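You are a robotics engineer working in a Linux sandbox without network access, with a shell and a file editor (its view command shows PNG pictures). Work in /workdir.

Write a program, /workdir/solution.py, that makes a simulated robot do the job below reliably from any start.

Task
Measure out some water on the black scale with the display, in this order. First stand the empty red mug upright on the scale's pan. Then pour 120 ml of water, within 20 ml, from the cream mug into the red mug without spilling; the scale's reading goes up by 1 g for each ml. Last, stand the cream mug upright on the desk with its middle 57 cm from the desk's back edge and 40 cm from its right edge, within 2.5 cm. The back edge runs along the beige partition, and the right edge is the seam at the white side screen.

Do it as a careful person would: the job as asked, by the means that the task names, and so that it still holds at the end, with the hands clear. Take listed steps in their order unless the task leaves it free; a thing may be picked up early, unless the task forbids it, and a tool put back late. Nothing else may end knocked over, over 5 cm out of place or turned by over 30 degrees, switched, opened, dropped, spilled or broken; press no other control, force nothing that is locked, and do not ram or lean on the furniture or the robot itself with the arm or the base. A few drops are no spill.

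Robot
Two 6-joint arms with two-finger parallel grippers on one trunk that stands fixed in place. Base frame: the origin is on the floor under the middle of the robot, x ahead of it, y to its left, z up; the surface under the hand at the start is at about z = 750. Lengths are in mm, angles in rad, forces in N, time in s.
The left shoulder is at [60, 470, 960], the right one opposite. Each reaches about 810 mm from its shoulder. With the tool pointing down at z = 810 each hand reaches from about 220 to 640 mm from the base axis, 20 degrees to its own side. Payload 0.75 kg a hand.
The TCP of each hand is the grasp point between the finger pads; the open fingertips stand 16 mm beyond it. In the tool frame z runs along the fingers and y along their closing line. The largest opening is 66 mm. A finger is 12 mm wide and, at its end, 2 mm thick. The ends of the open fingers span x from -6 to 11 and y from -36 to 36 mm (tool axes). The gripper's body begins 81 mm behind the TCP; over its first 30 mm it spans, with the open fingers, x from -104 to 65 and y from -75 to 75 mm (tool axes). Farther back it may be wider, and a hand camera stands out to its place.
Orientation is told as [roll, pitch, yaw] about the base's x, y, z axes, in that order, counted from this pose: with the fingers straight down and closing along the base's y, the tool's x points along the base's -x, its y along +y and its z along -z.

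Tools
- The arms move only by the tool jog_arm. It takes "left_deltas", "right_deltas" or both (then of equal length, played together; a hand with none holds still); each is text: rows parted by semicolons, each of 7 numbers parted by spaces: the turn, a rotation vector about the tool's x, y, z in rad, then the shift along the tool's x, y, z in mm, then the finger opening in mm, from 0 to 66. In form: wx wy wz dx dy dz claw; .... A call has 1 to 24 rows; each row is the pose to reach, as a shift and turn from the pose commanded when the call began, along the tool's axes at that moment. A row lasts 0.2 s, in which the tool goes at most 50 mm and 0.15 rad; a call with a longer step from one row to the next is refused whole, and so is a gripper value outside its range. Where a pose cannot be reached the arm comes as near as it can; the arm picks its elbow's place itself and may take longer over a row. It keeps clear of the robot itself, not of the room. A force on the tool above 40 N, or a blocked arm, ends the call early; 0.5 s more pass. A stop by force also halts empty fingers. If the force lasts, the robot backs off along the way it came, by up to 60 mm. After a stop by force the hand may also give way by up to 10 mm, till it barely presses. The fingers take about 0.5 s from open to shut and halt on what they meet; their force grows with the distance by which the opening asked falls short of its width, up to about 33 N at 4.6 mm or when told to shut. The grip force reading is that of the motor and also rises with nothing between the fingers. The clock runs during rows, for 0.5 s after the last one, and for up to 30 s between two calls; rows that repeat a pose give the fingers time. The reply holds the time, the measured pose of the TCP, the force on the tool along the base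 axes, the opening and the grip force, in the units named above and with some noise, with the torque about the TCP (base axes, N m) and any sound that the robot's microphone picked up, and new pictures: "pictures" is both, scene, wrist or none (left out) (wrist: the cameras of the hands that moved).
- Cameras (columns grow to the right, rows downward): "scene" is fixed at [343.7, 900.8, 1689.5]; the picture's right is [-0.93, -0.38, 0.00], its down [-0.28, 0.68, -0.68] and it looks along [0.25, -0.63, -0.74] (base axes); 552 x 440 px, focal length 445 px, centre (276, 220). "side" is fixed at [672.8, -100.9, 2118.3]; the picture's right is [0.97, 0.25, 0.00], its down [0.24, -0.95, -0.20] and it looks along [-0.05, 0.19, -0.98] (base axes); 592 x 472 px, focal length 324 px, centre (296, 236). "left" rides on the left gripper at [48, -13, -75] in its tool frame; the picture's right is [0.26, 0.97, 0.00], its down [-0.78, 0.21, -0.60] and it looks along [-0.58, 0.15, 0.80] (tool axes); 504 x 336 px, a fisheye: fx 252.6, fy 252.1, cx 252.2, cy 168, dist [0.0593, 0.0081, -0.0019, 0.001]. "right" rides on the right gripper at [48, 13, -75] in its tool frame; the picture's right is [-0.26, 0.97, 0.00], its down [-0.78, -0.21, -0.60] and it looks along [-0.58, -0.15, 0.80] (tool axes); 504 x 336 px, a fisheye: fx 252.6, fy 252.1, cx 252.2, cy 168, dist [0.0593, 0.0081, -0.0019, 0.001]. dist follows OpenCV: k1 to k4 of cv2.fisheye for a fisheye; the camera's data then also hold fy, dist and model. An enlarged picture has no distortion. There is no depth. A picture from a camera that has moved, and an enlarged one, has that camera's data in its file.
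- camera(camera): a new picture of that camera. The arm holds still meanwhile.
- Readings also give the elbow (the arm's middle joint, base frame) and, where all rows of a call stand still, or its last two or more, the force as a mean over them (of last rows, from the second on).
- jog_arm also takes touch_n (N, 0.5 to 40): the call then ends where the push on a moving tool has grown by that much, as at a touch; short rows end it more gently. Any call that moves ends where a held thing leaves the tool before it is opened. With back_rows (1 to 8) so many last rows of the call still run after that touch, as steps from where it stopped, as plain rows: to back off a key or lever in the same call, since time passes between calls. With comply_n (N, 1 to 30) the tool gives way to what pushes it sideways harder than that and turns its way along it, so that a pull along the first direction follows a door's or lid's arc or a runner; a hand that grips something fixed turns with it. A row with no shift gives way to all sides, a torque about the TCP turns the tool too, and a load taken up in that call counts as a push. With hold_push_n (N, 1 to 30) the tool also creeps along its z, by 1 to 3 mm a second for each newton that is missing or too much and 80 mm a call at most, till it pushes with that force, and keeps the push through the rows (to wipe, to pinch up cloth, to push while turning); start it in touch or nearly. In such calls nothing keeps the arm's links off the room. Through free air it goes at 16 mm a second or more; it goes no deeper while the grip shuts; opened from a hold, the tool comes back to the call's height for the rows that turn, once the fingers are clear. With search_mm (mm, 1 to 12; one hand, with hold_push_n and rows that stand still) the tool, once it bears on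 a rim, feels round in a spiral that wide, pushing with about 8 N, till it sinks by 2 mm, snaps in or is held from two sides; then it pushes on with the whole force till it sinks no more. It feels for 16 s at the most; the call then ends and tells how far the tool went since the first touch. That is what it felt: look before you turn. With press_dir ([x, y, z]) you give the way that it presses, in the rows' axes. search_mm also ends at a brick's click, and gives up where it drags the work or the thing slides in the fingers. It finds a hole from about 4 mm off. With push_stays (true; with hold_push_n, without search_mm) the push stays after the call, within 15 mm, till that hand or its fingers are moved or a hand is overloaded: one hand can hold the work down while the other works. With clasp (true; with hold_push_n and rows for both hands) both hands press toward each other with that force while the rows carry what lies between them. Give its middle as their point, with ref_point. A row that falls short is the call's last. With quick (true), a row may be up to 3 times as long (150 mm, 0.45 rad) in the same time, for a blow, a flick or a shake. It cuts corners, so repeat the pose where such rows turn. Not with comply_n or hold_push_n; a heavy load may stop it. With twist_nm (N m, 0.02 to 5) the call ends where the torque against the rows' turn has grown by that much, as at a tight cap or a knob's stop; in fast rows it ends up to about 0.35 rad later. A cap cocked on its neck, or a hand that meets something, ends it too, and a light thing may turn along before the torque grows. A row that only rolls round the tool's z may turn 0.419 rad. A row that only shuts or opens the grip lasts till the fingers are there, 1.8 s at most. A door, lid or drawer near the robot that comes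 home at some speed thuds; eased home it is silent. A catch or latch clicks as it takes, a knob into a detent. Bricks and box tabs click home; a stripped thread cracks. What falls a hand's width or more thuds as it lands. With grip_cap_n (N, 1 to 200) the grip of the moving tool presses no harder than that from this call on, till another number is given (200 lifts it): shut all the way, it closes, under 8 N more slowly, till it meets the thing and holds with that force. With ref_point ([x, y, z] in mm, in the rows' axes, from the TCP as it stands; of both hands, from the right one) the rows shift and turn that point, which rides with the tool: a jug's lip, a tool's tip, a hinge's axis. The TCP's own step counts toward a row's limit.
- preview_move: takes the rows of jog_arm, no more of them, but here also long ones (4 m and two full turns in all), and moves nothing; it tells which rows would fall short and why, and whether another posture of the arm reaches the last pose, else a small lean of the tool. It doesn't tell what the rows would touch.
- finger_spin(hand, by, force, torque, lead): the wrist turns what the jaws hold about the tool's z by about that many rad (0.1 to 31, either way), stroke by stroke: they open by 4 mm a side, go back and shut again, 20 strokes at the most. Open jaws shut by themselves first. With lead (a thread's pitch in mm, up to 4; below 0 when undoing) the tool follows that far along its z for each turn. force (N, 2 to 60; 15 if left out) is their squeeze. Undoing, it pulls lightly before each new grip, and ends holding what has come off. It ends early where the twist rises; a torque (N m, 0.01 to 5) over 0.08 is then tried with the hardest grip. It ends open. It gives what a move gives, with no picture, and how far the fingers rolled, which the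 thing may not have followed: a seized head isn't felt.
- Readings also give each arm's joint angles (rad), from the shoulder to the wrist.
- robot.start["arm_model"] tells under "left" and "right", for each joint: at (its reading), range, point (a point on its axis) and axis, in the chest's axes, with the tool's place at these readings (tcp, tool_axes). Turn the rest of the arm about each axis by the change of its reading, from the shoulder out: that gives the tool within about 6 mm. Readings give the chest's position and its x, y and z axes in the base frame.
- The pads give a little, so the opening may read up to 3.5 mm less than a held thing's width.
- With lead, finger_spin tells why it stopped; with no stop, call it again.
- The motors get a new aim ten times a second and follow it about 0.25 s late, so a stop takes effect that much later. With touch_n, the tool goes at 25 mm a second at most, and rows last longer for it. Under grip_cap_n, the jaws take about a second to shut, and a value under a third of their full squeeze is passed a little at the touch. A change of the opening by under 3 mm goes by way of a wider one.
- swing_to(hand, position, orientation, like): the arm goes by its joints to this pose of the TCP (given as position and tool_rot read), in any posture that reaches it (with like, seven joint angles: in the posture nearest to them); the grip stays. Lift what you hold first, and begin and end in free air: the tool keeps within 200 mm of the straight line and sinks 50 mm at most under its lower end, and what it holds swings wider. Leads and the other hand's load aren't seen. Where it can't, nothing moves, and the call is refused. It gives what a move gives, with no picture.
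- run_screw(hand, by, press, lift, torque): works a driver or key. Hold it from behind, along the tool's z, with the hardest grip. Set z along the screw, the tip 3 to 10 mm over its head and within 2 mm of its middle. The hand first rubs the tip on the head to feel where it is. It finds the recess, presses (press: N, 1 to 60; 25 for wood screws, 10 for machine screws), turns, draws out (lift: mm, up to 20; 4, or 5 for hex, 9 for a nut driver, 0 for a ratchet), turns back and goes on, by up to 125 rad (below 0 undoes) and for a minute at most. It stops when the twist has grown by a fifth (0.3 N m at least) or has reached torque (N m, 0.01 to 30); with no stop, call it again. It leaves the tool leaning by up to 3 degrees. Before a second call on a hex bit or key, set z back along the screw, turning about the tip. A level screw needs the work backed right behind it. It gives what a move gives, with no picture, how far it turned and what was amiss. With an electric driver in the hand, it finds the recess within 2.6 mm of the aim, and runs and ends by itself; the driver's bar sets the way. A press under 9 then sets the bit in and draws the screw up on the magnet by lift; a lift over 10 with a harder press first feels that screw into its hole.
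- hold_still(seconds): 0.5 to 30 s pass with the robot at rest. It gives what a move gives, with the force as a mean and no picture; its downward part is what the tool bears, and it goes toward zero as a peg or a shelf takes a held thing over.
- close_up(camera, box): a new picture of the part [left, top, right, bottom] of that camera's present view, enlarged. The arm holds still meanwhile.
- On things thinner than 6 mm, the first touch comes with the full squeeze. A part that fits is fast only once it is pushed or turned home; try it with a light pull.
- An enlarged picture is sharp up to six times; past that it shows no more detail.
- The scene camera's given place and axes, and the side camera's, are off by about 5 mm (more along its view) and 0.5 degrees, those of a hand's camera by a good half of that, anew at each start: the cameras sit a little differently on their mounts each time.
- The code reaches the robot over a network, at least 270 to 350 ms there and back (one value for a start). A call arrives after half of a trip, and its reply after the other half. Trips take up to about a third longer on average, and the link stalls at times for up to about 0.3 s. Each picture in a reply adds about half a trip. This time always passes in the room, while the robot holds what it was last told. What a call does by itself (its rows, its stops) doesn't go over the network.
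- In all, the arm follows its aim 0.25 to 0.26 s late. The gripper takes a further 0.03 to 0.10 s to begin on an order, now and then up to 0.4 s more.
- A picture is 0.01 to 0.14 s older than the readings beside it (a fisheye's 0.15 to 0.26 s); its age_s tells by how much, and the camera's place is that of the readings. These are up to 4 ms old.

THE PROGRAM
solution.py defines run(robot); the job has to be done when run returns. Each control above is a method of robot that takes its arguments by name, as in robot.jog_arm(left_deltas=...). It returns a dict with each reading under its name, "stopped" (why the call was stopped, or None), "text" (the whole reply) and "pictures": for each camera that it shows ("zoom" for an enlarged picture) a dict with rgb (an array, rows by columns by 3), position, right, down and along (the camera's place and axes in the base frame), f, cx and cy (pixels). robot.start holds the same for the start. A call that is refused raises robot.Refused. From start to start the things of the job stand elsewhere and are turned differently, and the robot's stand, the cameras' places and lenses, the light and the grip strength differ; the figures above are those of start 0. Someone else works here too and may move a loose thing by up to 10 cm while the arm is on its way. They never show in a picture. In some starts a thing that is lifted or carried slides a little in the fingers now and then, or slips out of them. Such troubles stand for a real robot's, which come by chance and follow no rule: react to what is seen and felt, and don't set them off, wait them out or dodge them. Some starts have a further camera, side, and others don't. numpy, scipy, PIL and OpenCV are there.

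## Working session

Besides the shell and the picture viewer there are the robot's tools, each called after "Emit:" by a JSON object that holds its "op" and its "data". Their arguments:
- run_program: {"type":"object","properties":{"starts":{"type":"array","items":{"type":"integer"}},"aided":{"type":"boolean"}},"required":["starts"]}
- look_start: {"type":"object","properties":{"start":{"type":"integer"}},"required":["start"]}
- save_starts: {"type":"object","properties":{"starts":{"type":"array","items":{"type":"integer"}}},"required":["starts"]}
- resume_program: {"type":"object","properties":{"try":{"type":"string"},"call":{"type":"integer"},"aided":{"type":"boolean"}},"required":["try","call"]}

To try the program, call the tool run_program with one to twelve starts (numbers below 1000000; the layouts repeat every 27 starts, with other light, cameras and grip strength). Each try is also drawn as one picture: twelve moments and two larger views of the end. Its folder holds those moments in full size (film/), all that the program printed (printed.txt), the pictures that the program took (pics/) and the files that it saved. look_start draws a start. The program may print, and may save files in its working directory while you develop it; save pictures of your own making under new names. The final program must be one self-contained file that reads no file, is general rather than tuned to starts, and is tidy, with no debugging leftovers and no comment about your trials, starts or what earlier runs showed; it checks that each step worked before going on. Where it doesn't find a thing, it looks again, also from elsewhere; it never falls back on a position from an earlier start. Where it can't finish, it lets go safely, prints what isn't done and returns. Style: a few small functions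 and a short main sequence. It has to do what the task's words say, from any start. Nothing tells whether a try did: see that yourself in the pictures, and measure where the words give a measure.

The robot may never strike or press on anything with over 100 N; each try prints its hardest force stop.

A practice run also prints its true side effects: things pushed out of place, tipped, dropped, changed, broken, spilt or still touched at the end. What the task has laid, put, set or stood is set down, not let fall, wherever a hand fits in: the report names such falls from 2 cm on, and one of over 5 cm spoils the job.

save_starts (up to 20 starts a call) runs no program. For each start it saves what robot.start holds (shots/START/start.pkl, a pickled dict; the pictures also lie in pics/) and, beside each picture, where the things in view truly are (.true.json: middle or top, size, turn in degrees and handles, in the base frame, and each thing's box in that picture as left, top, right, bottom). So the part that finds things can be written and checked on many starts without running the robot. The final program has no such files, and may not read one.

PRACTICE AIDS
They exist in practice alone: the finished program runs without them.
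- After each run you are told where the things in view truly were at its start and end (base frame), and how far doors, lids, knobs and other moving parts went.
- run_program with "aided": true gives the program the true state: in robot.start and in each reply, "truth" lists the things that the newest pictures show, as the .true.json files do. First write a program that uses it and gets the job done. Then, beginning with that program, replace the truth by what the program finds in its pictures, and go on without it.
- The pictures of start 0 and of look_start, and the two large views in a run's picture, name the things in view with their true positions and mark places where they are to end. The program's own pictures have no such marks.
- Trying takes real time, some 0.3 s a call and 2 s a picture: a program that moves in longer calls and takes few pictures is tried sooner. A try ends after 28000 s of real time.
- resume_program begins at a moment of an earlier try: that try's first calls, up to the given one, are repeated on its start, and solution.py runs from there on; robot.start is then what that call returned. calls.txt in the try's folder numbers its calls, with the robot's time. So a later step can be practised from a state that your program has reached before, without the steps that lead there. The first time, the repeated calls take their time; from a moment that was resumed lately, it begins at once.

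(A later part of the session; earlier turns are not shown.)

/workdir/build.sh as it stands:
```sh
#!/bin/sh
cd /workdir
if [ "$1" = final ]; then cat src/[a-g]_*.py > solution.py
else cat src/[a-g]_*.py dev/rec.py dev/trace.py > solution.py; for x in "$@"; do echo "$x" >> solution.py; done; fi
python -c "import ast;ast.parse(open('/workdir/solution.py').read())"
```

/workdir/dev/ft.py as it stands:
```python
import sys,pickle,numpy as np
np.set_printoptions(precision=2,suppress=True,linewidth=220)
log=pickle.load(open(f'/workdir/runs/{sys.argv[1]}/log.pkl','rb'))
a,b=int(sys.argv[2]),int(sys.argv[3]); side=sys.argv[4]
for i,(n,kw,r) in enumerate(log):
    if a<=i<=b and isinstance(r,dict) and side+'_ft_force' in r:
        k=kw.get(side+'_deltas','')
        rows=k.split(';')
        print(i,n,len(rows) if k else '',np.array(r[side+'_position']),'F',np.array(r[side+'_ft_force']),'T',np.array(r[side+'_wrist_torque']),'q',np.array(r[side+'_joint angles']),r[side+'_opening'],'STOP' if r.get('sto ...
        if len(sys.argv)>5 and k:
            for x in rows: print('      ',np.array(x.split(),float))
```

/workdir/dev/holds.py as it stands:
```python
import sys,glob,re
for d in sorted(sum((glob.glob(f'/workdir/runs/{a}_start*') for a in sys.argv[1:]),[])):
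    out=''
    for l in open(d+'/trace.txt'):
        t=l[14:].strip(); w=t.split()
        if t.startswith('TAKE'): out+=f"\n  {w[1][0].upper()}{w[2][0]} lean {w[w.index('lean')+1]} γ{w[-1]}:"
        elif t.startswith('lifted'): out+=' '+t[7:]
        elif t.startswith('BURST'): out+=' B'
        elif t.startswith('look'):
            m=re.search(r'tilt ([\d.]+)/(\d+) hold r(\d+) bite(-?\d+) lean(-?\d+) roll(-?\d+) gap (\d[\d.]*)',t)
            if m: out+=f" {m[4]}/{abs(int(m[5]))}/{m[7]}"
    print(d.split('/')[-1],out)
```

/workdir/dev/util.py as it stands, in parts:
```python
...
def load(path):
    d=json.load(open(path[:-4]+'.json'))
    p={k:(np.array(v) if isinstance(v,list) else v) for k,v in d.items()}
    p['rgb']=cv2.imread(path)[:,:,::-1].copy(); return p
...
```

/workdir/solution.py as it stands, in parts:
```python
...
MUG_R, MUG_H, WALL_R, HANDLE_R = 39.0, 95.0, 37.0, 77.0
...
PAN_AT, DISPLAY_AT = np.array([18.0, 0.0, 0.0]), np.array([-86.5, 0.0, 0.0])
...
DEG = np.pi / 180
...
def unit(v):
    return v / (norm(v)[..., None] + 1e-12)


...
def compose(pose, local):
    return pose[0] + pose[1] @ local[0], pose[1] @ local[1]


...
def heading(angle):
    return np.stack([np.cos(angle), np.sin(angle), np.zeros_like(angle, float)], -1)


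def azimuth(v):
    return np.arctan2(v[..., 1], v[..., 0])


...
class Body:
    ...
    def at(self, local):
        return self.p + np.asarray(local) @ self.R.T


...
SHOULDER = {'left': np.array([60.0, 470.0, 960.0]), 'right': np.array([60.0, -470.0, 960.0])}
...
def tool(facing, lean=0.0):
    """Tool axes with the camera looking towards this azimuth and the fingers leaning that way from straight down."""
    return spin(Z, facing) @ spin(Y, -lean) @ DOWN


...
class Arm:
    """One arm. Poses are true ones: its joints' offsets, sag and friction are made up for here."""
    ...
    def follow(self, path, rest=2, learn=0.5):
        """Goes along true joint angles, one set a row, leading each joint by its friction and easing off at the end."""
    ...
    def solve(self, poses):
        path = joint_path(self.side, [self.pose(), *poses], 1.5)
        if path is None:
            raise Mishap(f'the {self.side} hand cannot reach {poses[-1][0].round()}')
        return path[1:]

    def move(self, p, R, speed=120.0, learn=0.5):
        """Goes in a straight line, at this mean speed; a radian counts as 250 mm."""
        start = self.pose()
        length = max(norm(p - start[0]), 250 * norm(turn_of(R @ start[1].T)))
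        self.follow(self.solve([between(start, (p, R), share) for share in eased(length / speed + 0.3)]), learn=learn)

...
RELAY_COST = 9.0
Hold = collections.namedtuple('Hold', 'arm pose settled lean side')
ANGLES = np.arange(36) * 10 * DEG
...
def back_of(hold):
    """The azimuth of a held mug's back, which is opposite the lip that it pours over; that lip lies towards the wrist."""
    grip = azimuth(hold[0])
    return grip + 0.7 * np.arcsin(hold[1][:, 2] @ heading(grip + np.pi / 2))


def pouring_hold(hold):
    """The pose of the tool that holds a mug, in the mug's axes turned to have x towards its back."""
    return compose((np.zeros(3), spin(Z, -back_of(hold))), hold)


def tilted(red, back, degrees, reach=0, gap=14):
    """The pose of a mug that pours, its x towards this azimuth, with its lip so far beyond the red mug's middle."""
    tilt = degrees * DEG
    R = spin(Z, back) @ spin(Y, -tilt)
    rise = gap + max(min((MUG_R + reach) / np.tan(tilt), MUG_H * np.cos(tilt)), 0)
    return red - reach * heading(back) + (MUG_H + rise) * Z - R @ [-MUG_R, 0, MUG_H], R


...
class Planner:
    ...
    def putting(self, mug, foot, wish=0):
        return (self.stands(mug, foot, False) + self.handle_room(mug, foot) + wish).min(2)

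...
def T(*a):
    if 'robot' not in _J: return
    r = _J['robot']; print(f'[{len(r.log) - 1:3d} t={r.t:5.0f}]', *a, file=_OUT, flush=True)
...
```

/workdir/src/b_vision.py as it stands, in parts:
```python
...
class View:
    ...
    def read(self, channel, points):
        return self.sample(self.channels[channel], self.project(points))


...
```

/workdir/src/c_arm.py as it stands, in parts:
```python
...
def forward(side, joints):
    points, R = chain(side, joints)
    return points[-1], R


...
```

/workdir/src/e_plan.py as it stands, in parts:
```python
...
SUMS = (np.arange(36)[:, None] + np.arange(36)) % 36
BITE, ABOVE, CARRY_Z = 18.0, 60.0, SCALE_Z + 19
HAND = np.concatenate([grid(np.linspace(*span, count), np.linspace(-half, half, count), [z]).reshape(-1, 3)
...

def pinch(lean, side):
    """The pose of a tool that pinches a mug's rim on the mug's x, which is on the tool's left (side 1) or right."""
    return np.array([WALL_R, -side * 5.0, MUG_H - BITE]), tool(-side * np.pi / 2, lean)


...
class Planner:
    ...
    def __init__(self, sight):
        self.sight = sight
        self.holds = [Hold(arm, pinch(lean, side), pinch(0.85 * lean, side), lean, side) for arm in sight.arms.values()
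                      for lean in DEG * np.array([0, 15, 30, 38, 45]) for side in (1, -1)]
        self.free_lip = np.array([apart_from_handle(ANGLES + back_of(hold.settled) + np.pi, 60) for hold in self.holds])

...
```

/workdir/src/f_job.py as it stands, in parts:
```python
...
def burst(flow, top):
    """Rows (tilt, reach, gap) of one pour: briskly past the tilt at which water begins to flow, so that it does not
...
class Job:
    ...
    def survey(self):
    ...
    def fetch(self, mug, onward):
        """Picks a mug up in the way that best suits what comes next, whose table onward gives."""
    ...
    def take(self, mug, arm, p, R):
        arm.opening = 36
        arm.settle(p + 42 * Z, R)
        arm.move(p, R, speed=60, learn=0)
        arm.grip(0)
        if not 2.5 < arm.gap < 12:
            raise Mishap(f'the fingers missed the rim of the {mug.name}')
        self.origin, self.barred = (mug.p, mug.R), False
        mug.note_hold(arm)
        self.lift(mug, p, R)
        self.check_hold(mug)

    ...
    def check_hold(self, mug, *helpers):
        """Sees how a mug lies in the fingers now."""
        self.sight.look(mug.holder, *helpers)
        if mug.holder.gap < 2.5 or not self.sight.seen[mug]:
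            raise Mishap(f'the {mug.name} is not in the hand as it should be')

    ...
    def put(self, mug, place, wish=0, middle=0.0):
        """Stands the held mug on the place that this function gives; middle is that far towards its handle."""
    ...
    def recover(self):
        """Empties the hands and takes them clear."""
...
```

```bash
cd /workdir/dev; python holds.py 027; grep -h "CASE\|!!!\|cream mug .* tilt" ../runs/027_start6/trace.txt | sed 's/look.*| cream/cream/' | cut -c1-110 | head -50;  python ft.py 027_start6 255 268 left; python ft.py 027_start6 1 400 left | awk '{print $1,$NF}' | awk '$2>11 && $2<30'
```

```text
027_start6 
  Rl lean 0 γ128: [-1.4  0.5 34.6] M 1.0 16/0/4.8 16/0/4.8
  Cl lean 45 γ-72: [-2.1  0.3 31.8] M 1.26 9/32/6.2 10/30/6.0 B B 9/32/5.5 B B 10/30/5.5 B B 9/32/5.5 10/30/5.5
  Cl lean 45 γ-58: [-0.5  0.  33.6] M 1.28 11/38/8.2 11/39/8.2 B B 11/38/8.2 B B 10/38/8.0 B B 11/38/8.0 12/36/8.0
  Cl lean 45 γ-53:
  Cl lean 45 γ-67: [-6.4  6.9 30.2] M 1.27 12/34/7.0 11/34/6.8 B B 12/34/6.8 B B 11/34/6.8 B B 12/34/6.8 13/33/6.8
  Cl lean 38 γ-46: [-9.6 10.7 31.7] M 1.27 16/22/5.5 17/20/4.8 B B
  Cl lean 38 γ-62: [-0.6  2.  30.6] M 1.16 16/30/7.0 15/31/7.0 B B 16/31/7.0 B B 15/31/7.0 B B 16/31/7.0 16/30/7.0
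027_start7 
  Rl lean 0 γ-178: [-0.1  1.1 36.2] M 0.91 21/0/3.6 21/0/3.6
  Cl lean 45 γ-82: [-0.7  0.5 34.6] M 1.2 9/37/6.7 9/38/6.7 B B 7/36/5.9 B B 8/32/5.9 B B 7/32/5.9 3/33/5.0
  Cl lean 45 γ-78: [-0.1  0.7 35.2] M 1.21 11/36/7.8 11/38/7.8 B B 12/38/7.8 B B 11/38/7.8 B B 11/37/7.8 12/37/7.8
  Cl lean 45 γ-73: [-0.5  0.7 34.3] M 1.22 11/39/8.4 11/37/8.3 B B 10/38/8.1 B B 11/37/8.1 B B 11/37/8.1 11/37/8.0
  Cl lean 45 γ-87: [-1.5  0.3 35. ] M 1.22 9/38/7.1 9/39/7.1 B B 9/38/7.1 B B -1/38/4.8 B B -1/39/4.8 -1/38/4.8
  Cl lean 38 γ-71: [-1.5  1.2 34.3] M 1.23 16/35/8.7 16/35/8.7 B B 12/45/8.5 B B 15/35/8.5 B B 16/36/8.4 15/34/8.4
  Cl lean 38 γ-82: [-0.3  1.8 32.8] M 1.23 11/27/5.6 12/26/5.5 B B 11/26/5.5 B B 11/26/5.5 B B 8/24/4.8 9/24/4.8
[ 73 t=  126] CASE 45 18 5
[ 88 t=  153] cream mug lesisc [8 1 1] h10 tilt 13.9/14 hold r34 bite9 lean32 roll-2 gap 6.2 | play l [-0.1  0
[ 93 t=  160] cream mug lesisc [8 1 1] h10 tilt 20.2/20 hold r33 bite10 lean30 roll-1 gap 6.0 | play l [0.  0.
[ 98 t=  170] cream mug lesisc [ 7  1 -1] h11 tilt 15.4/16 hold r34 bite9 lean32 roll1 gap 5.5 | play l [0.2 0
[103 t=  178] cream mug lesisc [ 7  1 -1] h12 tilt 16.4/16 hold r34 bite10 lean30 roll0 gap 5.5 | play l [ 0.1
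[108 t=  187] cream mug lesisc [ 8  1 -1] h12 tilt 15.7/16 hold r34 bite9 lean32 roll1 gap 5.5 | play l [ 0.1 
[115 t=  199] cream mug lescsi [8 2 0] h12 tilt 2.4/2 hold r34 bite10 lean30 roll0 gap 5.5 | play l [-0.   0.1
[123 t=  213] CASE 45 24 8
[138 t=  237] cream mug lesisc [7 1 0] h11 tilt 7.1/8 hold r34 bite11 lean38 roll3 gap 8.2 | play l [-0.1 -0. 
[143 t=  245] cream mug silesc [ 7  1 -1] h10 tilt 20.5/22 hold r34 bite11 lean39 roll2 gap 8.2 | play l [0.  
[148 t=  254] cream mug lesisc [ 7  1 -1] h10 tilt 19.3/20 hold r34 bite11 lean38 roll3 gap 8.2 | play l [-0. 
[153 t=  263] cream mug lesisc [ 6  2 -1] h11 tilt 19.0/20 hold r34 bite10 lean38 roll3 gap 8.0 | play l [0.  
[158 t=  272] cream mug lesisc [ 7  2 -1] h10 tilt 18.9/20 hold r34 bite11 lean38 roll3 gap 8.0 | play l [0.  
[165 t=  283] cream mug lescsi [7 1 1] h11 tilt 3.0/3 hold r34 bite12 lean36 roll2 gap 8.0 | play l [-0.1 -0.1
[173 t=  297] CASE 45 30 11
[183 t=  317] !!! Mishap the fingers missed the rim of the cream mug
[190 t=  332] CASE 45 24 2
[206 t=  361] cream mug lesisc [5 1 1] h4 tilt 11.5/11 hold r34 bite12 lean34 roll-0 gap 7.0 | play l [-0.1 -0
[211 t=  369] cream mug lesisc [5 1 0] h4 tilt 20.9/21 hold r34 bite11 lean34 roll0 gap 6.8 | play l [ 0.1  0.
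[216 t=  378] cream mug silesc [ 5  1 -1] h4 tilt 18.6/19 hold r35 bite12 lean34 roll-0 gap 6.8 | play l [ 0.1
[221 t=  387] cream mug silesc [ 5  1 -1] h4 tilt 18.7/19 hold r35 bite11 lean34 roll0 gap 6.8 | play l [ 0.1 
[226 t=  396] cream mug lesc [ 4  2 -2] h4 tilt 18.3/19 hold r35 bite12 lean34 roll1 gap 6.8 | play l [ 0.2  0
[233 t=  408] cream mug lescsi [5 1 0] h5 tilt 2.0/2 hold r35 bite13 lean33 roll-0 gap 6.8 | play l [ 0.   0.1
[241 t=  422] CASE 38 24 6
[257 t=  449] cream mug lesisc [6 1 1] h8 tilt 16.0/17 hold r37 bite16 lean22 roll-1 gap 5.5 | play l [-0.1 -0
[262 t=  457] cream mug silesc [7 0 0] h12 tilt 17.9/18 hold r36 bite17 lean20 roll1 gap 4.8 | play l [ 0.2 -0
[264 t=  463] !!! Mishap the left arm was stopped: stopped in row 15 (left hand): the force on the tool passed
[275 t=  489] CASE 38 18 5
[290 t=  516] cream mug silesc [4 2 1] h5 tilt 7.0/7 hold r36 bite16 lean30 roll1 gap 7.0 | play l [ 0.  -0.1 
[295 t=  523] cream mug lesc [5 1 0] h5 tilt 21.7/22 hold r35 bite15 lean31 roll1 gap 7.0 | play l [ 0.1  0.  
[300 t=  532] cream mug lesc [5 0 0] h6 tilt 19.8/20 hold r35 bite16 lean31 roll1 gap 7.0 | play l [ 0.1  0.1 
[305 t=  542] cream mug lesc [ 5  1 -1] h6 tilt 19.6/20 hold r35 bite15 lean31 roll1 gap 7.0 | play l [ 0.1  0
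[310 t=  551] cream mug lesc [5 1 0] h6 tilt 19.8/20 hold r36 bite16 lean31 roll1 gap 7.0 | play l [ 0.2  0.1 
[317 t=  562] cream mug lesisc [5 2 1] h5 tilt 1.5/1 hold r36 bite16 lean30 roll2 gap 7.0 | play l [-0.2 -0.1 
256 hold_still  [448.4  27.  857.5] F [ 8.1 -5.  -7.6] T [ 0.1   0.39 -0.21] q [ 0.7   0.67  0.    1.41  0.74  0.71 -1.24] 5.5 
258 jog_arm 15 [414.7  50.9 970.2] F [-0.3  0.5 -9.1] T [-0.15 -0.07  0.16] q [ 0.67  0.58  0.    1.13  0.6   1.32 -0.88] 4.8 
261 hold_still  [414.6  50.9 970.8] F [-0.5  0.7 -8.8] T [-0.15 -0.09  0.1 ] q [ 0.67  0.58  0.    1.13  0.6   1.32 -0.88] 4.8 
263 jog_arm 22 [430.1  60.3 947.2] F [-21.2  13.9  -8.4] T [ 0.05 -0.23  0.2 ] q [ 0.59  0.72  0.    1.02  0.76  1.46 -0.88] 4.5 STOP
264 swing_to  [430.3  61.5 946.4] F [-4.7  2.5 -8. ] T [-0.22 -0.1   0.21] q [ 0.59  0.72  0.    1.02  0.75  1.47 -0.88] 4.5 
265 jog_arm 4 [430.8  62.2 946. ] F [ 3.  -1.6 -5.5] T [-0.03  0.29 -0.15] q [ 0.59  0.72  0.    1.02  0.74  1.47 -0.88] 4.5 
266 jog_arm 18 [389.3  46.4 844.2] F [ 7.1 -9.7 -6.4] T [ 0.26  0.39 -0.17] q [ 0.82  0.59  0.    1.49  0.35  0.8  -0.84] 4.5 
267 jog_arm 8 [389.6  46.4 832.2] F [ 0.7 -1.7 -6.2] T [ 0.15  0.29 -0.09] q [ 0.82  0.61  0.    1.5   0.36  0.77 -0.85] 4.5 
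268 jog_arm 6 [390.2  45.7 831.9] F [ 2.7 -2.3 -3.6] T [ 0.14  0.3  -0.15] q [ 0.82  0.61  0.    1.49  0.35  0.77 -0.84] 4.5 
133 11.2
183 13.5
```

```bash
cd /workdir; sed -i 's/if not 2.5 < arm.gap < 12:/if not 2.5 < arm.gap < 15:/' src/f_job.py; cat > dev/exp_bite.py <<'E'

def _exp(robot):
    job = Job(robot); job.survey(); cream = job.cream; left = job.arms[0]
    global RELAY_COST; RELAY_COST = 1e9
    job.fetch(job.red, lambda: job.plan.putting(job.red, job.scale.at(PAN_AT))); job.put(job.red, lambda: job.scale.at(PAN_AT))
    spot = job.sight.desk.at([-540, 350, 0]); wish = 5 * (1 - np.cos(ANGLES + 70 * DEG))
    job.fetch(cream, lambda: job.plan.putting(cream, spot, wish)); job.put(cream, lambda: spot, wish)
    for lean, bite, off in CASES:
        def pin(lean, side): return np.array([WALL_R, -side * off, MUG_H - bite]), tool(-side * np.pi / 2, lean)
        job.plan.holds = [Hold(left, pin(lean * DEG, -1), pin(0.85 * lean * DEG, -1), lean * DEG, -1)]
        try:
            T('CASE', lean, bite, off)
            job.fetch(cream, lambda: np.zeros((1, 36)))
            back = azimuth(cream.R[:, 0]) + back_of(cream.hold); hold = pouring_hold(cream.hold)
            red = np.r_[(spot + 20 * unit(SHOULDER['left'] - spot) - 60 * heading(back))[:2], 740]
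            left.move(*compose(tilted(red, back, 22), hold), speed=80)
            for k in range(3):
                left.follow(left.solve([compose(tilted(red, back, t - 24, r, g - 10), hold) for t, r, g in burst(48, 67)]), learn=0)
            job.check_hold(cream)
            job.put(cream, lambda: spot, wish)
        except Mishap as m:
            print(m); job.recover()
    job.recover()
_run = _exp
_g = Arm.grip
def _grip(s, o):
    _g(s, o)
    if o == 0: T('GAP', s.gap)
Arm.grip = _grip
CASES = [(45, 18, 5), (45, 22, 8), (45, 22, 12), (45, 25, 12), (45, 18, 10), (38, 18, 5), (38, 22, 8), (38, 22, 12), (30, 18, 5), (30, 22, 7), (45, 24, 8)]
E
./build.sh; cat dev/exp_bite.py >> solution.py
cat > dev/cases.py <<'E'
import sys,glob,re,collections
R=collections.defaultdict(list)
for d in sorted(glob.glob(f'/workdir/runs/{sys.argv[1]}_start*')):
    c=None
    for l in open(d+'/trace.txt'):
        t=l[14:].strip()
        if t.startswith('CASE'): c=t[5:]; R[c].append('')
        elif c and t.startswith('GAP'): R[c][-1]+='('+t[4:]+')'
        elif c and t.startswith('!!!'): R[c][-1]+=' !'
        elif c:
            m=re.search(r'tilt ([\d.]+)/(\d+) hold r(\d+) bite(-?\d+) lean(-?\d+) roll(-?\d+) gap (\d[\d.]*)',t)
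            if m: R[c][-1]+=f" {m[4]}/{abs(int(m[5]))}/{m[7]}"
for c,v in R.items(): print(c.ljust(9),' | '.join(x.ljust(36) for x in v))
E
```

```text
(no output)
```

Emit:
{"op": "run_program", "data": {"starts": [22,12,7,21], "aided": true}}

```text
start 22: the program ran to its end; ended at 1036 s after 535 calls; force stops 0; side effects: spilled 50 ml or g; something was spilt; picture: runs/028_start22/film.png
truly, at the start (base frame, mm): mug middle [301.0, 84.0, 797.0], turned -11.0 degrees; post scale pan top [400.0, 320.0, 768.0], turned -90.0 degrees; mug middle [551.0, 53.0, 797.0], turned -90.0 degrees; spare desk top [560.0, 360.0, 750.0], turned -90.0 degrees; post scale tare button middle [296.0, 265.0, 769.0], slid to -0.0 (shut 0.0, open 2.0); post scale middle [382.0, 320.0, 759.0], turned -90.0 degrees; front right aerial middle [670.0, -597.0, 820.0], turned to -16.2 degrees (shut 0.0, open -75.0); network plug middle [676.0, -521.0, 779.0], turned -99.0 degrees; router power plug middle [698.0, -427.0, 777.0], turned -99.0 degrees; sticky note middle [740.0, -484.0, 814.0], turned -88.0 degrees; front left aerial middle [732.0, -346.0, 799.0], turned to 63.7 degrees (shut 0.0, open 75.0); usb stick middle [290.0, -20.0, 754.0], turned -50.0 degrees
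truly, at the end (base frame, mm): mug middle [417.0, 328.0, 815.0], turned 26.0 degrees; post scale pan top [400.0, 320.0, 768.0], turned -90.0 degrees; mug middle [417.0, 87.0, 797.0], turned -72.0 degrees; spare desk top [560.0, 360.0, 750.0], turned -90.0 degrees; post scale tare button middle [296.0, 265.0, 769.0], slid to -0.0 (shut 0.0, open 2.0); post scale middle [382.0, 320.0, 759.0], turned -90.0 degrees; microfibre cloth middle [351.0, 679.0, 753.0], its own corners [[173.0, 833.0, 743.0], [198.0, 511.0, 754.0], [520.0, 531.0, 753.0], [494.0, 853.0, 755.0]], 100% lying open; lid middle [550.0, 760.0, 960.0], turned -90.0 degrees
truly, parts that move: post scale tare button slides from 0 (shut) to 2 (open) mm: -0 at the start, -0 to -0 on the way, -0 at the end; front right aerial turns from 0 (shut) to -75 (open) degrees: -16.2 at the start, -16.2 to -16.2 on the way, -16.2 at the end; front left aerial turns from 0 (shut) to 75 (open) degrees: 63.7 at the start, 63.7 to 63.7 on the way, 63.7 at the end

start 12: the program ran to its end; ended at 981 s after 514 calls; force stops 0; side effects: mug tipped; spilled 200 ml or g; mug was dropped, not set down; something was spilt; picture: runs/028_start12/film.png
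truly, at the start (base frame, mm): mug middle [310.0, 188.0, 797.0], turned 78.0 degrees; post scale pan top [547.0, 320.0, 768.0], turned -90.0 degrees; mug middle [484.0, -30.0, 797.0], turned -90.0 degrees; spare desk top [610.0, 360.0, 750.0], turned -90.0 degrees; usb stick middle [340.0, -20.0, 754.0], turned -50.0 degrees; eraser middle [559.0, -40.0, 756.0], turned -90.0 degrees; post scale tare button middle [443.0, 265.0, 769.0], slid to -0.0 (shut 0.0, open 2.0)
truly, at the end (base frame, mm): mug middle [553.0, 335.0, 815.0], turned 83.0 degrees; post scale pan top [547.0, 320.0, 768.0], turned -90.0 degrees; mug middle [424.0, 35.0, 781.0], turned -119.0 degrees; spare desk top [610.0, 360.0, 750.0], turned -90.0 degrees; microfibre cloth middle [401.0, 679.0, 753.0], its own corners [[224.0, 833.0, 743.0], [248.0, 511.0, 754.0], [570.0, 531.0, 753.0], [544.0, 853.0, 755.0]], 100% lying open; post scale tare button middle [443.0, 265.0, 769.0], slid to -0.0 (shut 0.0, open 2.0)
truly, parts that move: post scale tare button slides from 0 (shut) to 2 (open) mm: -0 at the start, -0 to -0 on the way, -0 at the end
   STOP/SOUND 362 stopped in row 10 (left hand): the held thing left the tool; the commanded pose is now the measured one None
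the left arm was stopped: stopped in row 10 (left hand): the held thing left the tool; the commanded pose is now the measured one
   STOP/SOUND 470 stopped in row 11 (left hand): the held thing left the tool; the commanded pose is now the measured one None
the left arm was stopped: stopped in row 11 (left hand): the held thing left the tool; the commanded pose is now the measured one
   STOP/SOUND 507 stopped in row 9 (left hand): the held thing left the tool; the commanded pose is now the measured one None
the left arm was stopped: stopped in row 9 (left hand): the held thing left the tool; the commanded pose is now the measured one

start 7: the program ran to its end; ended at 999 s after 526 calls; force stops 0; side effects: spilled 4 ml or g; something was spilt; picture: runs/028_start7/film.png
truly, at the start (base frame, mm): mug middle [344.0, 138.0, 797.0], turned -143.0 degrees; post scale pan top [367.0, 320.0, 768.0], turned -90.0 degrees; mug middle [482.0, 38.0, 797.0], turned -90.0 degrees; spare desk top [510.0, 360.0, 750.0], turned -90.0 degrees; usb stick middle [240.0, -20.0, 754.0], turned -50.0 degrees; eraser middle [379.0, -40.0, 756.0], turned -90.0 degrees; post scale middle [349.0, 320.0, 759.0], turned -90.0 degrees; post scale tare button middle [263.0, 265.0, 769.0], slid to -0.0 (shut 0.0, open 2.0); lid middle [500.0, 760.0, 960.0], turned -90.0 degrees; water bottle middle [500.0, 760.0, 856.0], turned -90.0 degrees
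truly, at the end (base frame, mm): mug middle [359.0, 305.0, 815.0], turned -122.0 degrees; post scale pan top [367.0, 320.0, 768.0], turned -90.0 degrees; mug middle [362.0, 83.0, 797.0], turned -90.0 degrees; spare desk top [510.0, 360.0, 750.0], turned -90.0 degrees; post scale middle [349.0, 320.0, 759.0], turned -90.0 degrees; post scale tare button middle [263.0, 265.0, 769.0], slid to -0.0 (shut 0.0, open 2.0); microfibre cloth middle [301.0, 679.0, 753.0], its own corners [[124.0, 833.0, 743.0], [148.0, 511.0, 754.0], [470.0, 531.0, 753.0], [444.0, 853.0, 755.0]], 100% lying open; lid middle [500.0, 760.0, 960.0], turned -90.0 degrees
truly, parts that move: post scale tare button slides from 0 (shut) to 2 (open) mm: -0 at the start, -0 to -0 on the way, -0 at the end
   STOP/SOUND 353 stopped in row 6 (left hand): the held thing left the tool; the commanded pose is now the measured one None
the left arm was stopped: stopped in row 6 (left hand): the held thing left the tool; the commanded pose is now the measured one

start 21: the program ran to its end; ended at 1013 s after 538 calls; force stops 0; side effects: spilled 14 ml or g; something was spilt; picture: runs/028_start21/film.png
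truly, at the start (base frame, mm): mug middle [297.0, 143.0, 797.0], turned 115.0 degrees; post scale pan top [389.0, 320.0, 768.0], turned -90.0 degrees; mug middle [503.0, 4.0, 797.0], turned -90.0 degrees; spare desk top [560.0, 360.0, 750.0], turned -90.0 degrees; usb stick middle [290.0, -20.0, 754.0], turned -50.0 degrees; eraser middle [401.0, -40.0, 756.0], turned -90.0 degrees; post scale tare button middle [285.0, 265.0, 769.0], slid to -0.0 (shut 0.0, open 2.0); post scale middle [371.0, 320.0, 759.0], turned -90.0 degrees
truly, at the end (base frame, mm): mug middle [377.0, 330.0, 815.0], turned 143.0 degrees; post scale pan top [389.0, 320.0, 768.0], turned -90.0 degrees; mug middle [417.0, 85.0, 797.0], turned -75.0 degrees; spare desk top [560.0, 360.0, 750.0], turned -90.0 degrees; post scale tare button middle [285.0, 265.0, 769.0], slid to -0.0 (shut 0.0, open 2.0); post scale middle [371.0, 320.0, 759.0], turned -90.0 degrees; microfibre cloth middle [351.0, 679.0, 753.0], its own corners [[174.0, 833.0, 743.0], [198.0, 511.0, 754.0], [520.0, 531.0, 753.0], [494.0, 853.0, 755.0]], 100% lying open; lid middle [550.0, 760.0, 960.0], turned -90.0 degrees
truly, parts that move: post scale tare button slides from 0 (shut) to 2 (open) mm: -0 at the start, -0 to -0 on the way, -0 at the end
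```

```bash
cd /workdir/dev; python cases.py 028; grep -h "!!!" -B4 -A6 ../runs/028_start7/trace.txt | sed 's/look.*| cream/cream/' | cut -c1-150; grep -h "!!!" -B2 -A4 ../runs/028_start12/trace.txt | sed 's/look.*| cream/cream/' | cut -c1-150
```

```text
45 18 5   (10.8) 8/34/6.6 8/35/5.9 9/32/5.9    | (10.4) 10/40/8.4 10/39/8.4 9/39/8.4  | (10.4) 9/31/6.6 9/29/5.2 9/29/5.2    | (10.4) 11/39/8.7 9/37/7.8 10/36/7.8 
45 22 8   (11.5) 9/33/6.4 -8/33/3.8 -11/36/3.6 | (12.0) 11/38/8.4 10/39/8.4 10/38/8.4 | (10.9) 11/34/6.8 11/34/6.6 11/33/6.8 | (11.3) 12/39/9.0 11/37/8.3 11/36/8.3
45 22 12  (11.6) 11/37/8.3 12/40/8.1 11/37/8.1 | (13.2) 10/32/6.0 9/32/5.6 9/31/5.6   | (12.0) 11/31/7.2 10/28/5.3 10/28/5.3 | (13.2) 11/32/6.2 7/30/5.0 8/29/5.0  
45 25 12  (12.5) 11/37/8.3 10/38/8.1 11/36/8.1 | (12.8) 8/49/8.8 11/42/8.4 11/38/8.4  | (12.2) 11/34/6.8 10/34/6.2 12/33/6.2 | (12.0) 12/36/7.8 10/34/7.0 10/33/7.0
45 18 10  (11.9) 10/33/6.3 -1/31/4.5 -0/31/4.5 | (11.6) 10/35/6.8 9/35/6.8 10/34/6.8  | (11.7) 11/32/6.4 11/31/5.5 11/30/5.5 | (10.9) 11/35/7.1 11/35/7.0 12/34/7.0
38 18 5   (9.1) 15/38/8.8 14/35/8.5 14/34/8.5  | (9.6) 14/29/6.4 15/28/6.4 15/27/6.4  | (8.8) 15/29/6.5 15/29/6.0 15/28/6.0  | (8.5) 16/37/8.5 15/33/7.8 16/31/7.8 
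38 22 8   (11.2) 16/26/6.2 !(0.0)              | (10.0) 16/26/6.4 15/25/6.0 15/26/6.0 | (9.8) 20/36/5.6 16/24/5.6 17/23/5.6  | (10.1) 6/39/3.5 !(0.0)              
38 22 12  (10.8) 17/30/8.3 14/27/7.1 14/26/7.1 | (10.0) 16/28/6.8 16/28/6.8 17/27/6.8 | (10.4) 18/28/7.2 17/28/7.0 18/28/7.2 | (10.9) 19/31/8.4 18/33/8.3 19/30/8.3
30 18 5   (7.0) 13/26/6.2 3/37/4.9 3/38/4.8    | (7.6) 16/29/7.6 16/31/7.2 16/28/7.2  | (6.9) 15/24/5.7 15/23/4.5 15/22/4.5  | (6.9) 18/25/5.9 17/25/5.7 18/24/5.7 
30 22 7   (8.1) 19/28/8.0 !(0.0)               | (8.0) 19/25/6.4 19/25/6.4 20/24/6.4  | (8.1) 21/28/8.1 21/27/7.8 21/27/7.9  | (7.7) 21/25/6.9 21/25/6.9 21/25/6.9 
45 24 8   (10.8) 2/46/4.8 5/53/3.6 !(0.0)      | (10.8) 10/36/6.8 10/35/6.8 10/34/6.8 | (11.1) 12/38/8.5 12/37/8.2 12/36/8.2 | (11.2) 10/31/6.0 10/29/5.9 9/26/5.7 
[345 t=  648] settle left [324.5  98.5 865.2] [ 0.1 -0.3  0.1] [-0.2  0.1 -0. ] elbow 1.96 M 0.7
[347 t=  652] GAP 10.1
[348 t=  655] lifted [ 1.4 -1.8 41.8] M 0.94
[352 t=  657] cream mug sclesi [ 2 -1  2] h3 tilt 7.4/6 hold r40 bite6 lean39 roll-6 gap 3.5 | play l [ 0.4  1.9  0.2  0.1 -0.9 -0.4]
[354 t=  662] !!! Mishap the left arm was stopped: stopped in row 6 (left hand): the held thing left the tool; the commanded pose is now the measured 
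[355 t=  663] GAP 0.0
[361 t=  679] CASE 38 22 12
[368 t=  692] cream mug sisc [ 1 -1  1] h4 | play l [0. 0. 0. 0. 0. 0.]
[375 t=  704] cream mug silesc [ 1 -1  1] h4 | play l [ 0.1  0.   0.   0.   0.1 -0.1]
[375 t=  704] TAKE cream left [268.4 106.4 823.1] lean 38 facing -100 grip-handle -102
[376 t=  707] settle left [268.4 106.4 865.1] [-0.6  0.3  1. ] [-0.1  0.1 -0. ] elbow 2.15 M 0.61
[357 t=  669] lifted [-2.2  1.2 31.5] M 1.12
[361 t=  671] cream mug lesisc [ 4  0 -1] h10 tilt 11.7/13 hold r36 bite16 lean26 roll1 gap 6.2 | play l [ 0.2 -0.1 -0.2 -1.3  0.3  0.1]
[363 t=  676] !!! Mishap the left arm was stopped: stopped in row 10 (left hand): the held thing left the tool; the commanded pose is now the measured
[364 t=  678] GAP 0.0
[368 t=  690] CASE 38 22 12
[375 t=  702] cream mug sc [ 5 -1  1] h11 | play l [0. 0. 0. 0. 0. 0.]
[382 t=  715] cream mug lesisc [ 2 -3  1] h1 | play l [ 0.   0.   0.   0.   0.1 -0. ]
--
[465 t=  877] lifted [ 0.1  0.2 34. ] M 1.12
[469 t=  879] cream mug lesisc [ 0 -2  0] h-3 tilt 1.8/2 hold r36 bite19 lean28 roll5 gap 8.0 | play l [ 0.  -0.  -0.3 -0.5  0.6  0.4]
[471 t=  885] !!! Mishap the left arm was stopped: stopped in row 11 (left hand): the held thing left the tool; the commanded pose is now the measured
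[472 t=  886] GAP 0.0
[476 t=  898] CASE 45 24 8
[482 t=  909] cream mug lesc [ 2 -3  1] h1 | play l [ 0.1  0.   0.  -0.1  0.1 -0.1]
[489 t=  922] cream mug scsile [ 1 -3  1] h1 | play l [ 0.   0.   0.   0.   0.1 -0. ]
--
[505 t=  958] cream mug lesisc [11 -7  5] h24 tilt 20.2/22 hold r35 bite5 lean53 roll-7 gap 3.6 | play l [ 0.3  0.9  0.5 -0.3 -0.2 -0. ]
[505 t=  958] route [[434, 124, 885], [464, 102, 885], [464, 102, 787]]
[508 t=  966] !!! Mishap the left arm was stopped: stopped in row 9 (left hand): the held thing left the tool; the commanded pose is now the measured 
[509 t=  967] GAP 0.0
[514 t=  980] END poured 0 mark [434.1 152.  749.6]
```

```bash
cd /workdir/dev; python - <<'E'
import pickle,glob,numpy as np
np.set_printoptions(precision=0,suppress=True)
for d,calls in (('028_start12',(357,362,363,364,465,470,471,472,503,506,507,508)),('028_start7',(347,348,353,354,355))):
    log=pickle.load(open(f'/workdir/runs/{d}/log.pkl','rb'))
    for i in calls:
        n,k,r=log[i]
        if 'left_position' in r: print(d,i,n,round(r['t'],1),np.array(r['left_position']),'gap',r['left_opening'],'grip',r['left_grip_force'],np.array(r['left_ft_force']),[l for l in r['text'].split('\n') if 'sound' in l.lower() or 'thud' in l])
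    print([ (i,t['centre'],t['tilt']) for i in (361,365,367,371,469,473,475,479,351,356,358) for t in (log[i][2].get('truth') or []) if t['name']=='mug' and t['centre'][1]<200])
E
ls ../runs | grep "_start\(7\|12\)$"; python holds.py 018 019 020 021 022 023 2>/dev/null | grep -A3 "start7\|start12" | cut -c1-170
```

```text
028_start12 357 jog_arm 669.0 [417.  99. 851.] gap 6.2 grip 22.0 [-3.  1. -8.] []
028_start12 362 jog_arm 675.5 [429. 119. 952.] gap 0.0 grip 16.6 [ 6. -2.  3.] []
028_start12 363 swing_to 676.5 [429. 120. 952.] gap 0.0 grip 16.1 [ 1.  0. -3.] []
028_start12 364 jog_arm 678.2 [430. 120. 953.] gap 0.0 grip 16.5 [ 4. -2. -3.] []
028_start12 465 jog_arm 876.8 [416.  96. 854.] gap 8.1 grip 21.9 [12. -9. -7.] []
028_start12 470 jog_arm 883.6 [428. 117. 948.] gap 0.0 grip 17.5 [ 5. -3.  2.] []
028_start12 471 swing_to 884.6 [427. 117. 947.] gap 0.0 grip 17.2 [-5.  3. -6.] []
028_start12 472 jog_arm 886.3 [428. 117. 948.] gap 0.0 grip 17.5 [-3.  2. -6.] []
028_start12 506 jog_arm 961.8 [428. 136. 980.] gap 3.6 grip 21.8 [ 6. -3. -6.] []
028_start12 507 jog_arm 964.4 [420. 105. 992.] gap 0.0 grip 17.4 [-15.   6.  -2.] []
028_start12 508 swing_to 965.5 [420. 105. 992.] gap 0.0 grip 17.5 [ 3. -1. -5.] []
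[(361, [464.0, 78.0, 825.0], 13), (365, [369.0, 104.0, 797.0], 0), (367, [369.0, 104.0, 797.0], 0), (371, [369.0, 104.0, 797.0], 0), (469, [452.0, 89.0, 828.0], 2), (473, [379.0, 71.0, 797.0], 0), (475, [379.0, 71.0, 797.0], 0), (479, [379.0, 71.0, 797.0], 0), (351, [472.0, 86.0, 797.0], 0), (356, [469.0, 90.0, 798.0], 0), (358, [463.0, 78.0, 824.0], 13)]
028_start7 347 jog_arm 652.5 [322. 100. 827.] gap 10.1 grip 26.4 [ 5. -3.  1.] []
028_start7 348 jog_arm 655.0 [320. 101. 865.] gap 3.5 grip 27.0 [-1.  1. -0.] []
028_start7 353 jog_arm 660.5 [326. 114. 916.] gap 0.0 grip 21.1 [ 2. -1.  5.] []
028_start7 354 swing_to 661.6 [327. 114. 914.] gap 0.0 grip 20.9 [ 0. -1. -5.] []
028_start7 355 jog_arm 663.2 [327. 114. 915.] gap 0.0 grip 20.9 [ 1. -1. -5.] []
[(361, [312.0, 95.0, 797.0], 0), (365, [312.0, 95.0, 797.0], 0), (367, [312.0, 95.0, 797.0], 0), (371, [312.0, 95.0, 797.0], 0), (469, [359.0, 100.0, 899.0], 23), (473, [365.0, 87.0, 832.0], 1), (475, [365.0, 87.0, 832.0], 1), (479, [367.0, 85.0, 797.0], 0), (351, [362.0, 76.0, 799.0], 6), (356, [312.0, 95.0, 797.0], 0), (358, [312.0, 95.0, 797.0], 0)]
015_start7
017_start12
017_start7
018_start12
019_start12
020_start12
024_start12
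025_start12
027_start7
028_start12
028_start7
```

View /workdir/runs/028_start12/film.png

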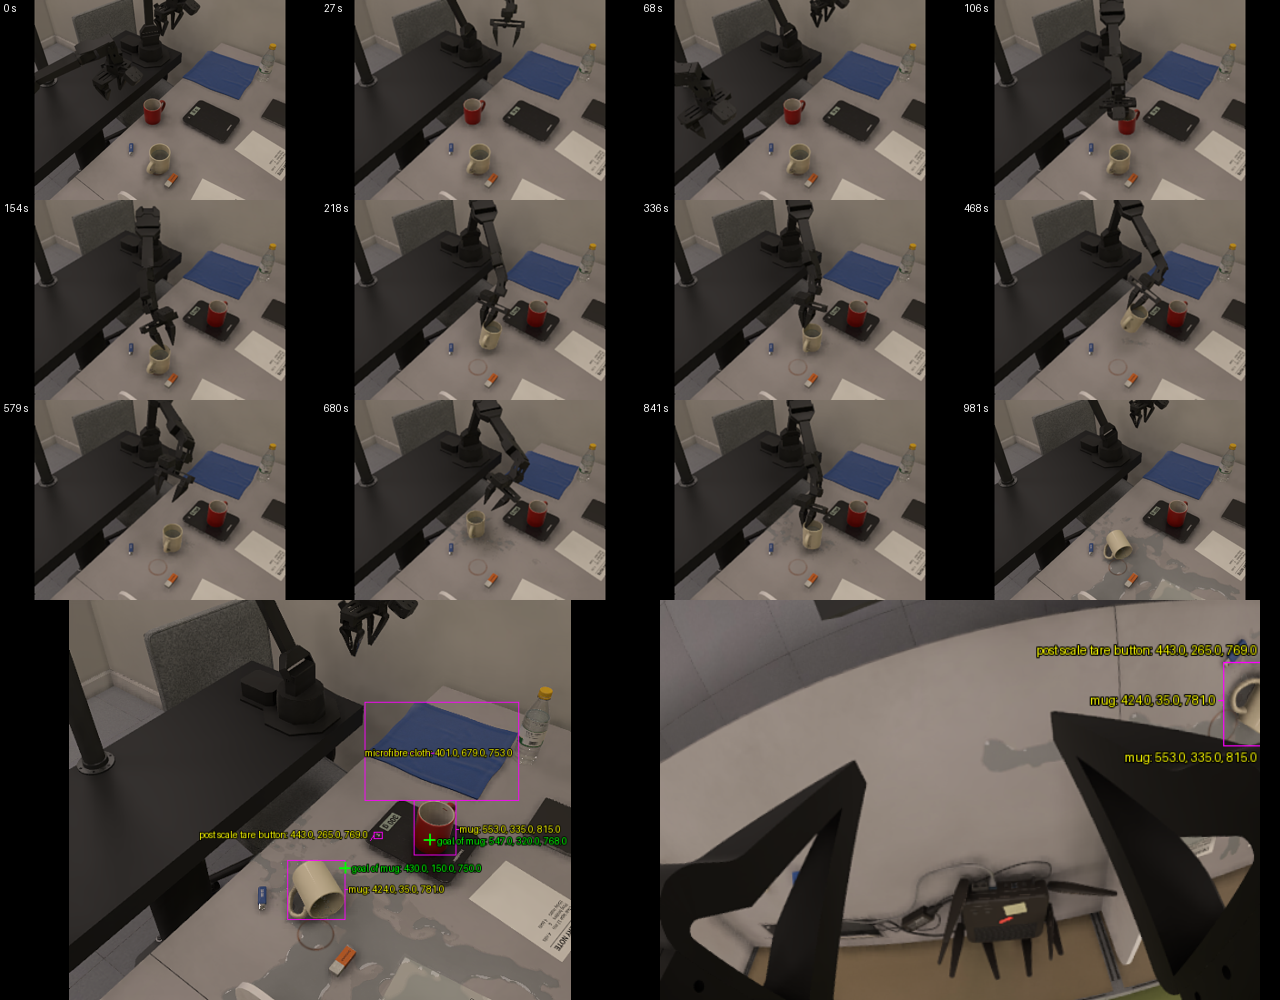

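```bash
cd /workdir; python - <<'E'
def sub(f,a,b):
    s=open(f).read(); assert s.count(a)==1,(f,a,s.count(a)); open(f,'w').write(s.replace(a,b))
sub('src/e_plan.py','BITE, ABOVE, CARRY_Z = 18.0,','BITE, ABOVE, CARRY_Z = 22.0,')
sub('src/e_plan.py','''def pinch(lean, side):
    """The pose of a tool that pinches a mug's rim on the mug's x, which is on the tool's left (side 1) or right."""
    return np.array([WALL_R, -side * 5.0, MUG_H - BITE]), tool(-side * np.pi / 2, lean)
''','''def pinch(lean, side, bite=BITE):
    """The pose of a tool that pinches a mug's rim on the mug's x, which is on the tool's left (side 1) or right."""
    return np.array([WALL_R, -side * (4 + 6 * np.tan(lean)), MUG_H - bite]), tool(-side * np.pi / 2, lean)


def hold_of(arm, lean, side):
    """A way to hold a mug, with the pose to which it settles once lifted: the curved wall wedges leaning fingers out."""
    return Hold(arm, pinch(lean, side), pinch(0.82 * lean, side, BITE - 16 * lean ** 2), lean, side)
''')
sub('src/e_plan.py','''        self.holds = [Hold(arm, pinch(lean, side), pinch(0.85 * lean, side), lean, side) for arm in sight.arms.values()
''','''        self.holds = [hold_of(arm, lean, side) for arm in sight.arms.values()
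''')
E
cd dev; cat > t14.py <<'E'
from replay import *
import glob,re
# bite without play, from the traces: the play's effect on the TCP's height
for d in sorted(glob.glob('/workdir/runs/02[5678]_start*')):
    log=pickle.load(open(d+'/log.pkl','rb')); out=[]
    for l in open(d+'/trace.txt'):
        m=re.search(r'hold r(\d+) bite(-?\d+) lean(-?\d+) roll(-?\d+) gap (\d[\d.]*).*?play (\w) \[([^\]]*)\]',l)
        if m:
            side='left' if m[6]=='l' else 'right'; i=int(l[1:4])
            r=[r for n,k,r in log[:i+1] if isinstance(r,dict) and side+'_joint angles' in r][-1]
            q=np.delete(r[side+'_joint angles'],2); play=np.array(m[7].split(),float)*DEG
            dz=forward(side,q)[0][2]-forward(side,q+play)[0][2]
            out.append(int(round(dz)))
    print(d[-12:],np.percentile(out,[0,10,50,90,100]),sorted(out)[-4:])
E
python t14.py;  timeout 500 python t5.py 0 1 2 9 16 12 19 21 22 | cut -c1-420
```

```text
s/025_start0 [-1.  -0.1  1.5  4.   4. ] [3, 3, 4, 4]
/025_start12 [-2. -1.  1.  2.  5.] [2, 2, 2, 5]
/025_start19 [-1. -1. -1.  2.  2.] [1, 1, 2, 2]
/025_start21 [-1.  -1.   1.   1.4  2. ] [1, 1, 1, 2]
/025_start27 [0. 0. 2. 3. 4.] [3, 3, 3, 4]
s/025_start9 [-1. -1.  0.  2.  2.] [1, 1, 2, 2]
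s/026_start1 [-7. -1.  0.  2.  3.] [1, 2, 2, 3]
/026_start16 [-2. -2. -1.  3.  3.] [-1, 1, 3, 3]
s/026_start2 [-7.  -5.9 -1.   1.9  3. ] [1, 1, 2, 3]
/026_start22 [0.  0.  1.  2.1 3. ] [1, 1, 2, 3]
/026_start27 [-1.  -0.1  2.   3.1  4. ] [2, 3, 3, 4]
s/026_start6 [0. 0. 2. 5. 5.] [3, 3, 5, 5]
s/027_start6 [-1.  -1.   1.   1.3  2. ] [1, 2, 2, 2]
s/027_start7 [-2. -1.  0.  2.  3.] [2, 2, 3, 3]
/028_start12 [-17.  -1.   0.   1.  11.] [1, 2, 10, 11]
/028_start21 [-2. -1.  0.  1.  2.] [1, 2, 2, 2]
/028_start22 [-2.  0.  0.  1.  2.] [1, 1, 2, 2]
s/028_start7 [-1.  0.  0.  2. 16.] [2, 2, 2, 16]
0 R 2.4+3.1 l lean45 s-1 γ-160 M0.97/e1.83 | put [651. 146.] 3.2 h20 M1.28/e0.99 | C 2.7+2.5 r lean38 s1 γ-90 M1.32/e1.39 | put [403.  -7.] 0.1 h-90 M1.23/e1.51 | RELAYED | C 2.4+8.9 l lean45 s-1 γ-100 M1.24/e1.54 | pour 5.1 g-90 M1.26/e1.38 M1.34/e1.10 M1.32/e1.32 out 1.3 | put [551.  14.] 2.8 h-50 M1.36/e1.03 3s
1 R 2.1+0.6 l lean38 s-1 γ140 M1.09/e1.53 | put [574.  86.] 1.3 h70 M1.22/e1.12 | C 0.6+2.5 r lean30 s1 γ-100 M1.26/e1.45 | put [396. -14.] 0.0 h-90 M1.22/e1.49 | RELAYED | C 2.4+6.0 l lean45 s-1 γ-100 M1.24/e1.54 | pour 1.5 g-100 M1.16/e1.57 M1.26/e1.31 M1.25/e1.48 out 1.0 | put [481. -56.] 3.3 h-60 M1.37/e1.00 4s
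2 R 2.4+2.4 l lean45 s-1 γ100 M1.02/e1.72 | put [593.  67.] 2.4 h110 M1.26/e1.04 | C 0.1+2.4 r lean15 s1 γ-80 M1.23/e1.40 | put [375. -35.] 0.0 h-120 M1.21/e1.42 | RELAYED | C 2.4+8.6 l lean45 s-1 γ-70 M1.25/e1.53 | pour 4.1 g-100 M1.23/e1.43 M1.32/e1.14 M1.31/e1.34 out 7.0 | put [481. -56.] 3.3 h-90 M1.37/e1.00 4s
9 R 2.6+1.0 l lean38 s1 γ-90 M1.09/e1.55 | put [581.  78.] 2.3 h160 M1.25/e1.04 | C 0.0+2.4 r lean15 s1 γ-80 M1.17/e1.53 | put [375. -35.] 0.0 h-120 M1.21/e1.42 | RELAYED | C 2.4+6.7 l lean45 s-1 γ-70 M1.25/e1.53 | pour 2.3 g-100 M1.19/e1.52 M1.29/e1.25 M1.27/e1.43 out 7.0 | put [481. -56.] 3.3 h-90 M1.37/e1.00 4s
16 R 2.5+2.2 l lean45 s1 γ70 M1.05/e1.65 | put [592.  68.] 2.2 h0 M1.26/e1.05 | C 0.0+2.4 r lean15 s1 γ-90 M1.16/e1.56 | put [375. -35.] 0.0 h-110 M1.21/e1.42 | RELAYED | C 2.4+8.4 l lean45 s-1 γ-80 M1.25/e1.53 | pour 3.9 g-100 M1.23/e1.44 M1.32/e1.15 M1.30/e1.34 out 1.0 | put [481. -56.] 3.3 h-80 M1.37/e1.00 4s
12 R 0.0+0.0 l lean0 s-1 γ130 M0.81/e1.93 | put [547. 320.] 0.0 h100 M1.06/e1.36 | C 4.6+0.1 l lean38 s-1 γ-70 M1.37/e1.26 | pour 0.2 g-90 M1.13/e1.58 M0.95/e1.85 M0.97/e1.95 out 1.2 | put [430. 150.] 0.1 h-20 M1.06/e1.65 1s
19 R 0.2+0.0 l lean0 s1 γ-140 M0.82/e1.91 | put [385. 320.] 0.1 h170 M0.78/e1.93 | C 7.2+0.1 l lean45 s-1 γ-70 M1.38/e1.27 | pour 0.6 g-90 M0.77/e2.20 M0.54/e2.50 M0.61/e2.61 out 1.0 | put [380. 150.] 0.2 h-20 M0.97/e1.83 2s
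21 R 0.0+0.0 l lean0 s-1 γ90 M0.88/e1.78 | put [389. 320.] 0.0 h150 M0.74/e2.01 | C 3.3+0.1 l lean38 s-1 γ-70 M1.34/e1.33 | pour 0.4 g-90 M0.81/e2.10 M0.57/e2.42 M0.61/e2.56 out 1.0 | put [380. 150.] 0.1 h-30 M0.96/e1.87 2s
22 R 0.0+0.0 l lean0 s-1 γ-140 M0.94/e1.66 | put [400. 320.] 0.0 h20 M0.77/e1.97 | C 3.6+0.1 l lean38 s-1 γ-70 M1.34/e1.30 | pour 0.4 g-90 M0.83/e2.07 M0.60/e2.39 M0.64/e2.53 out 1.0 | put [380. 150.] 0.1 h-30 M0.96/e1.87 2s
```

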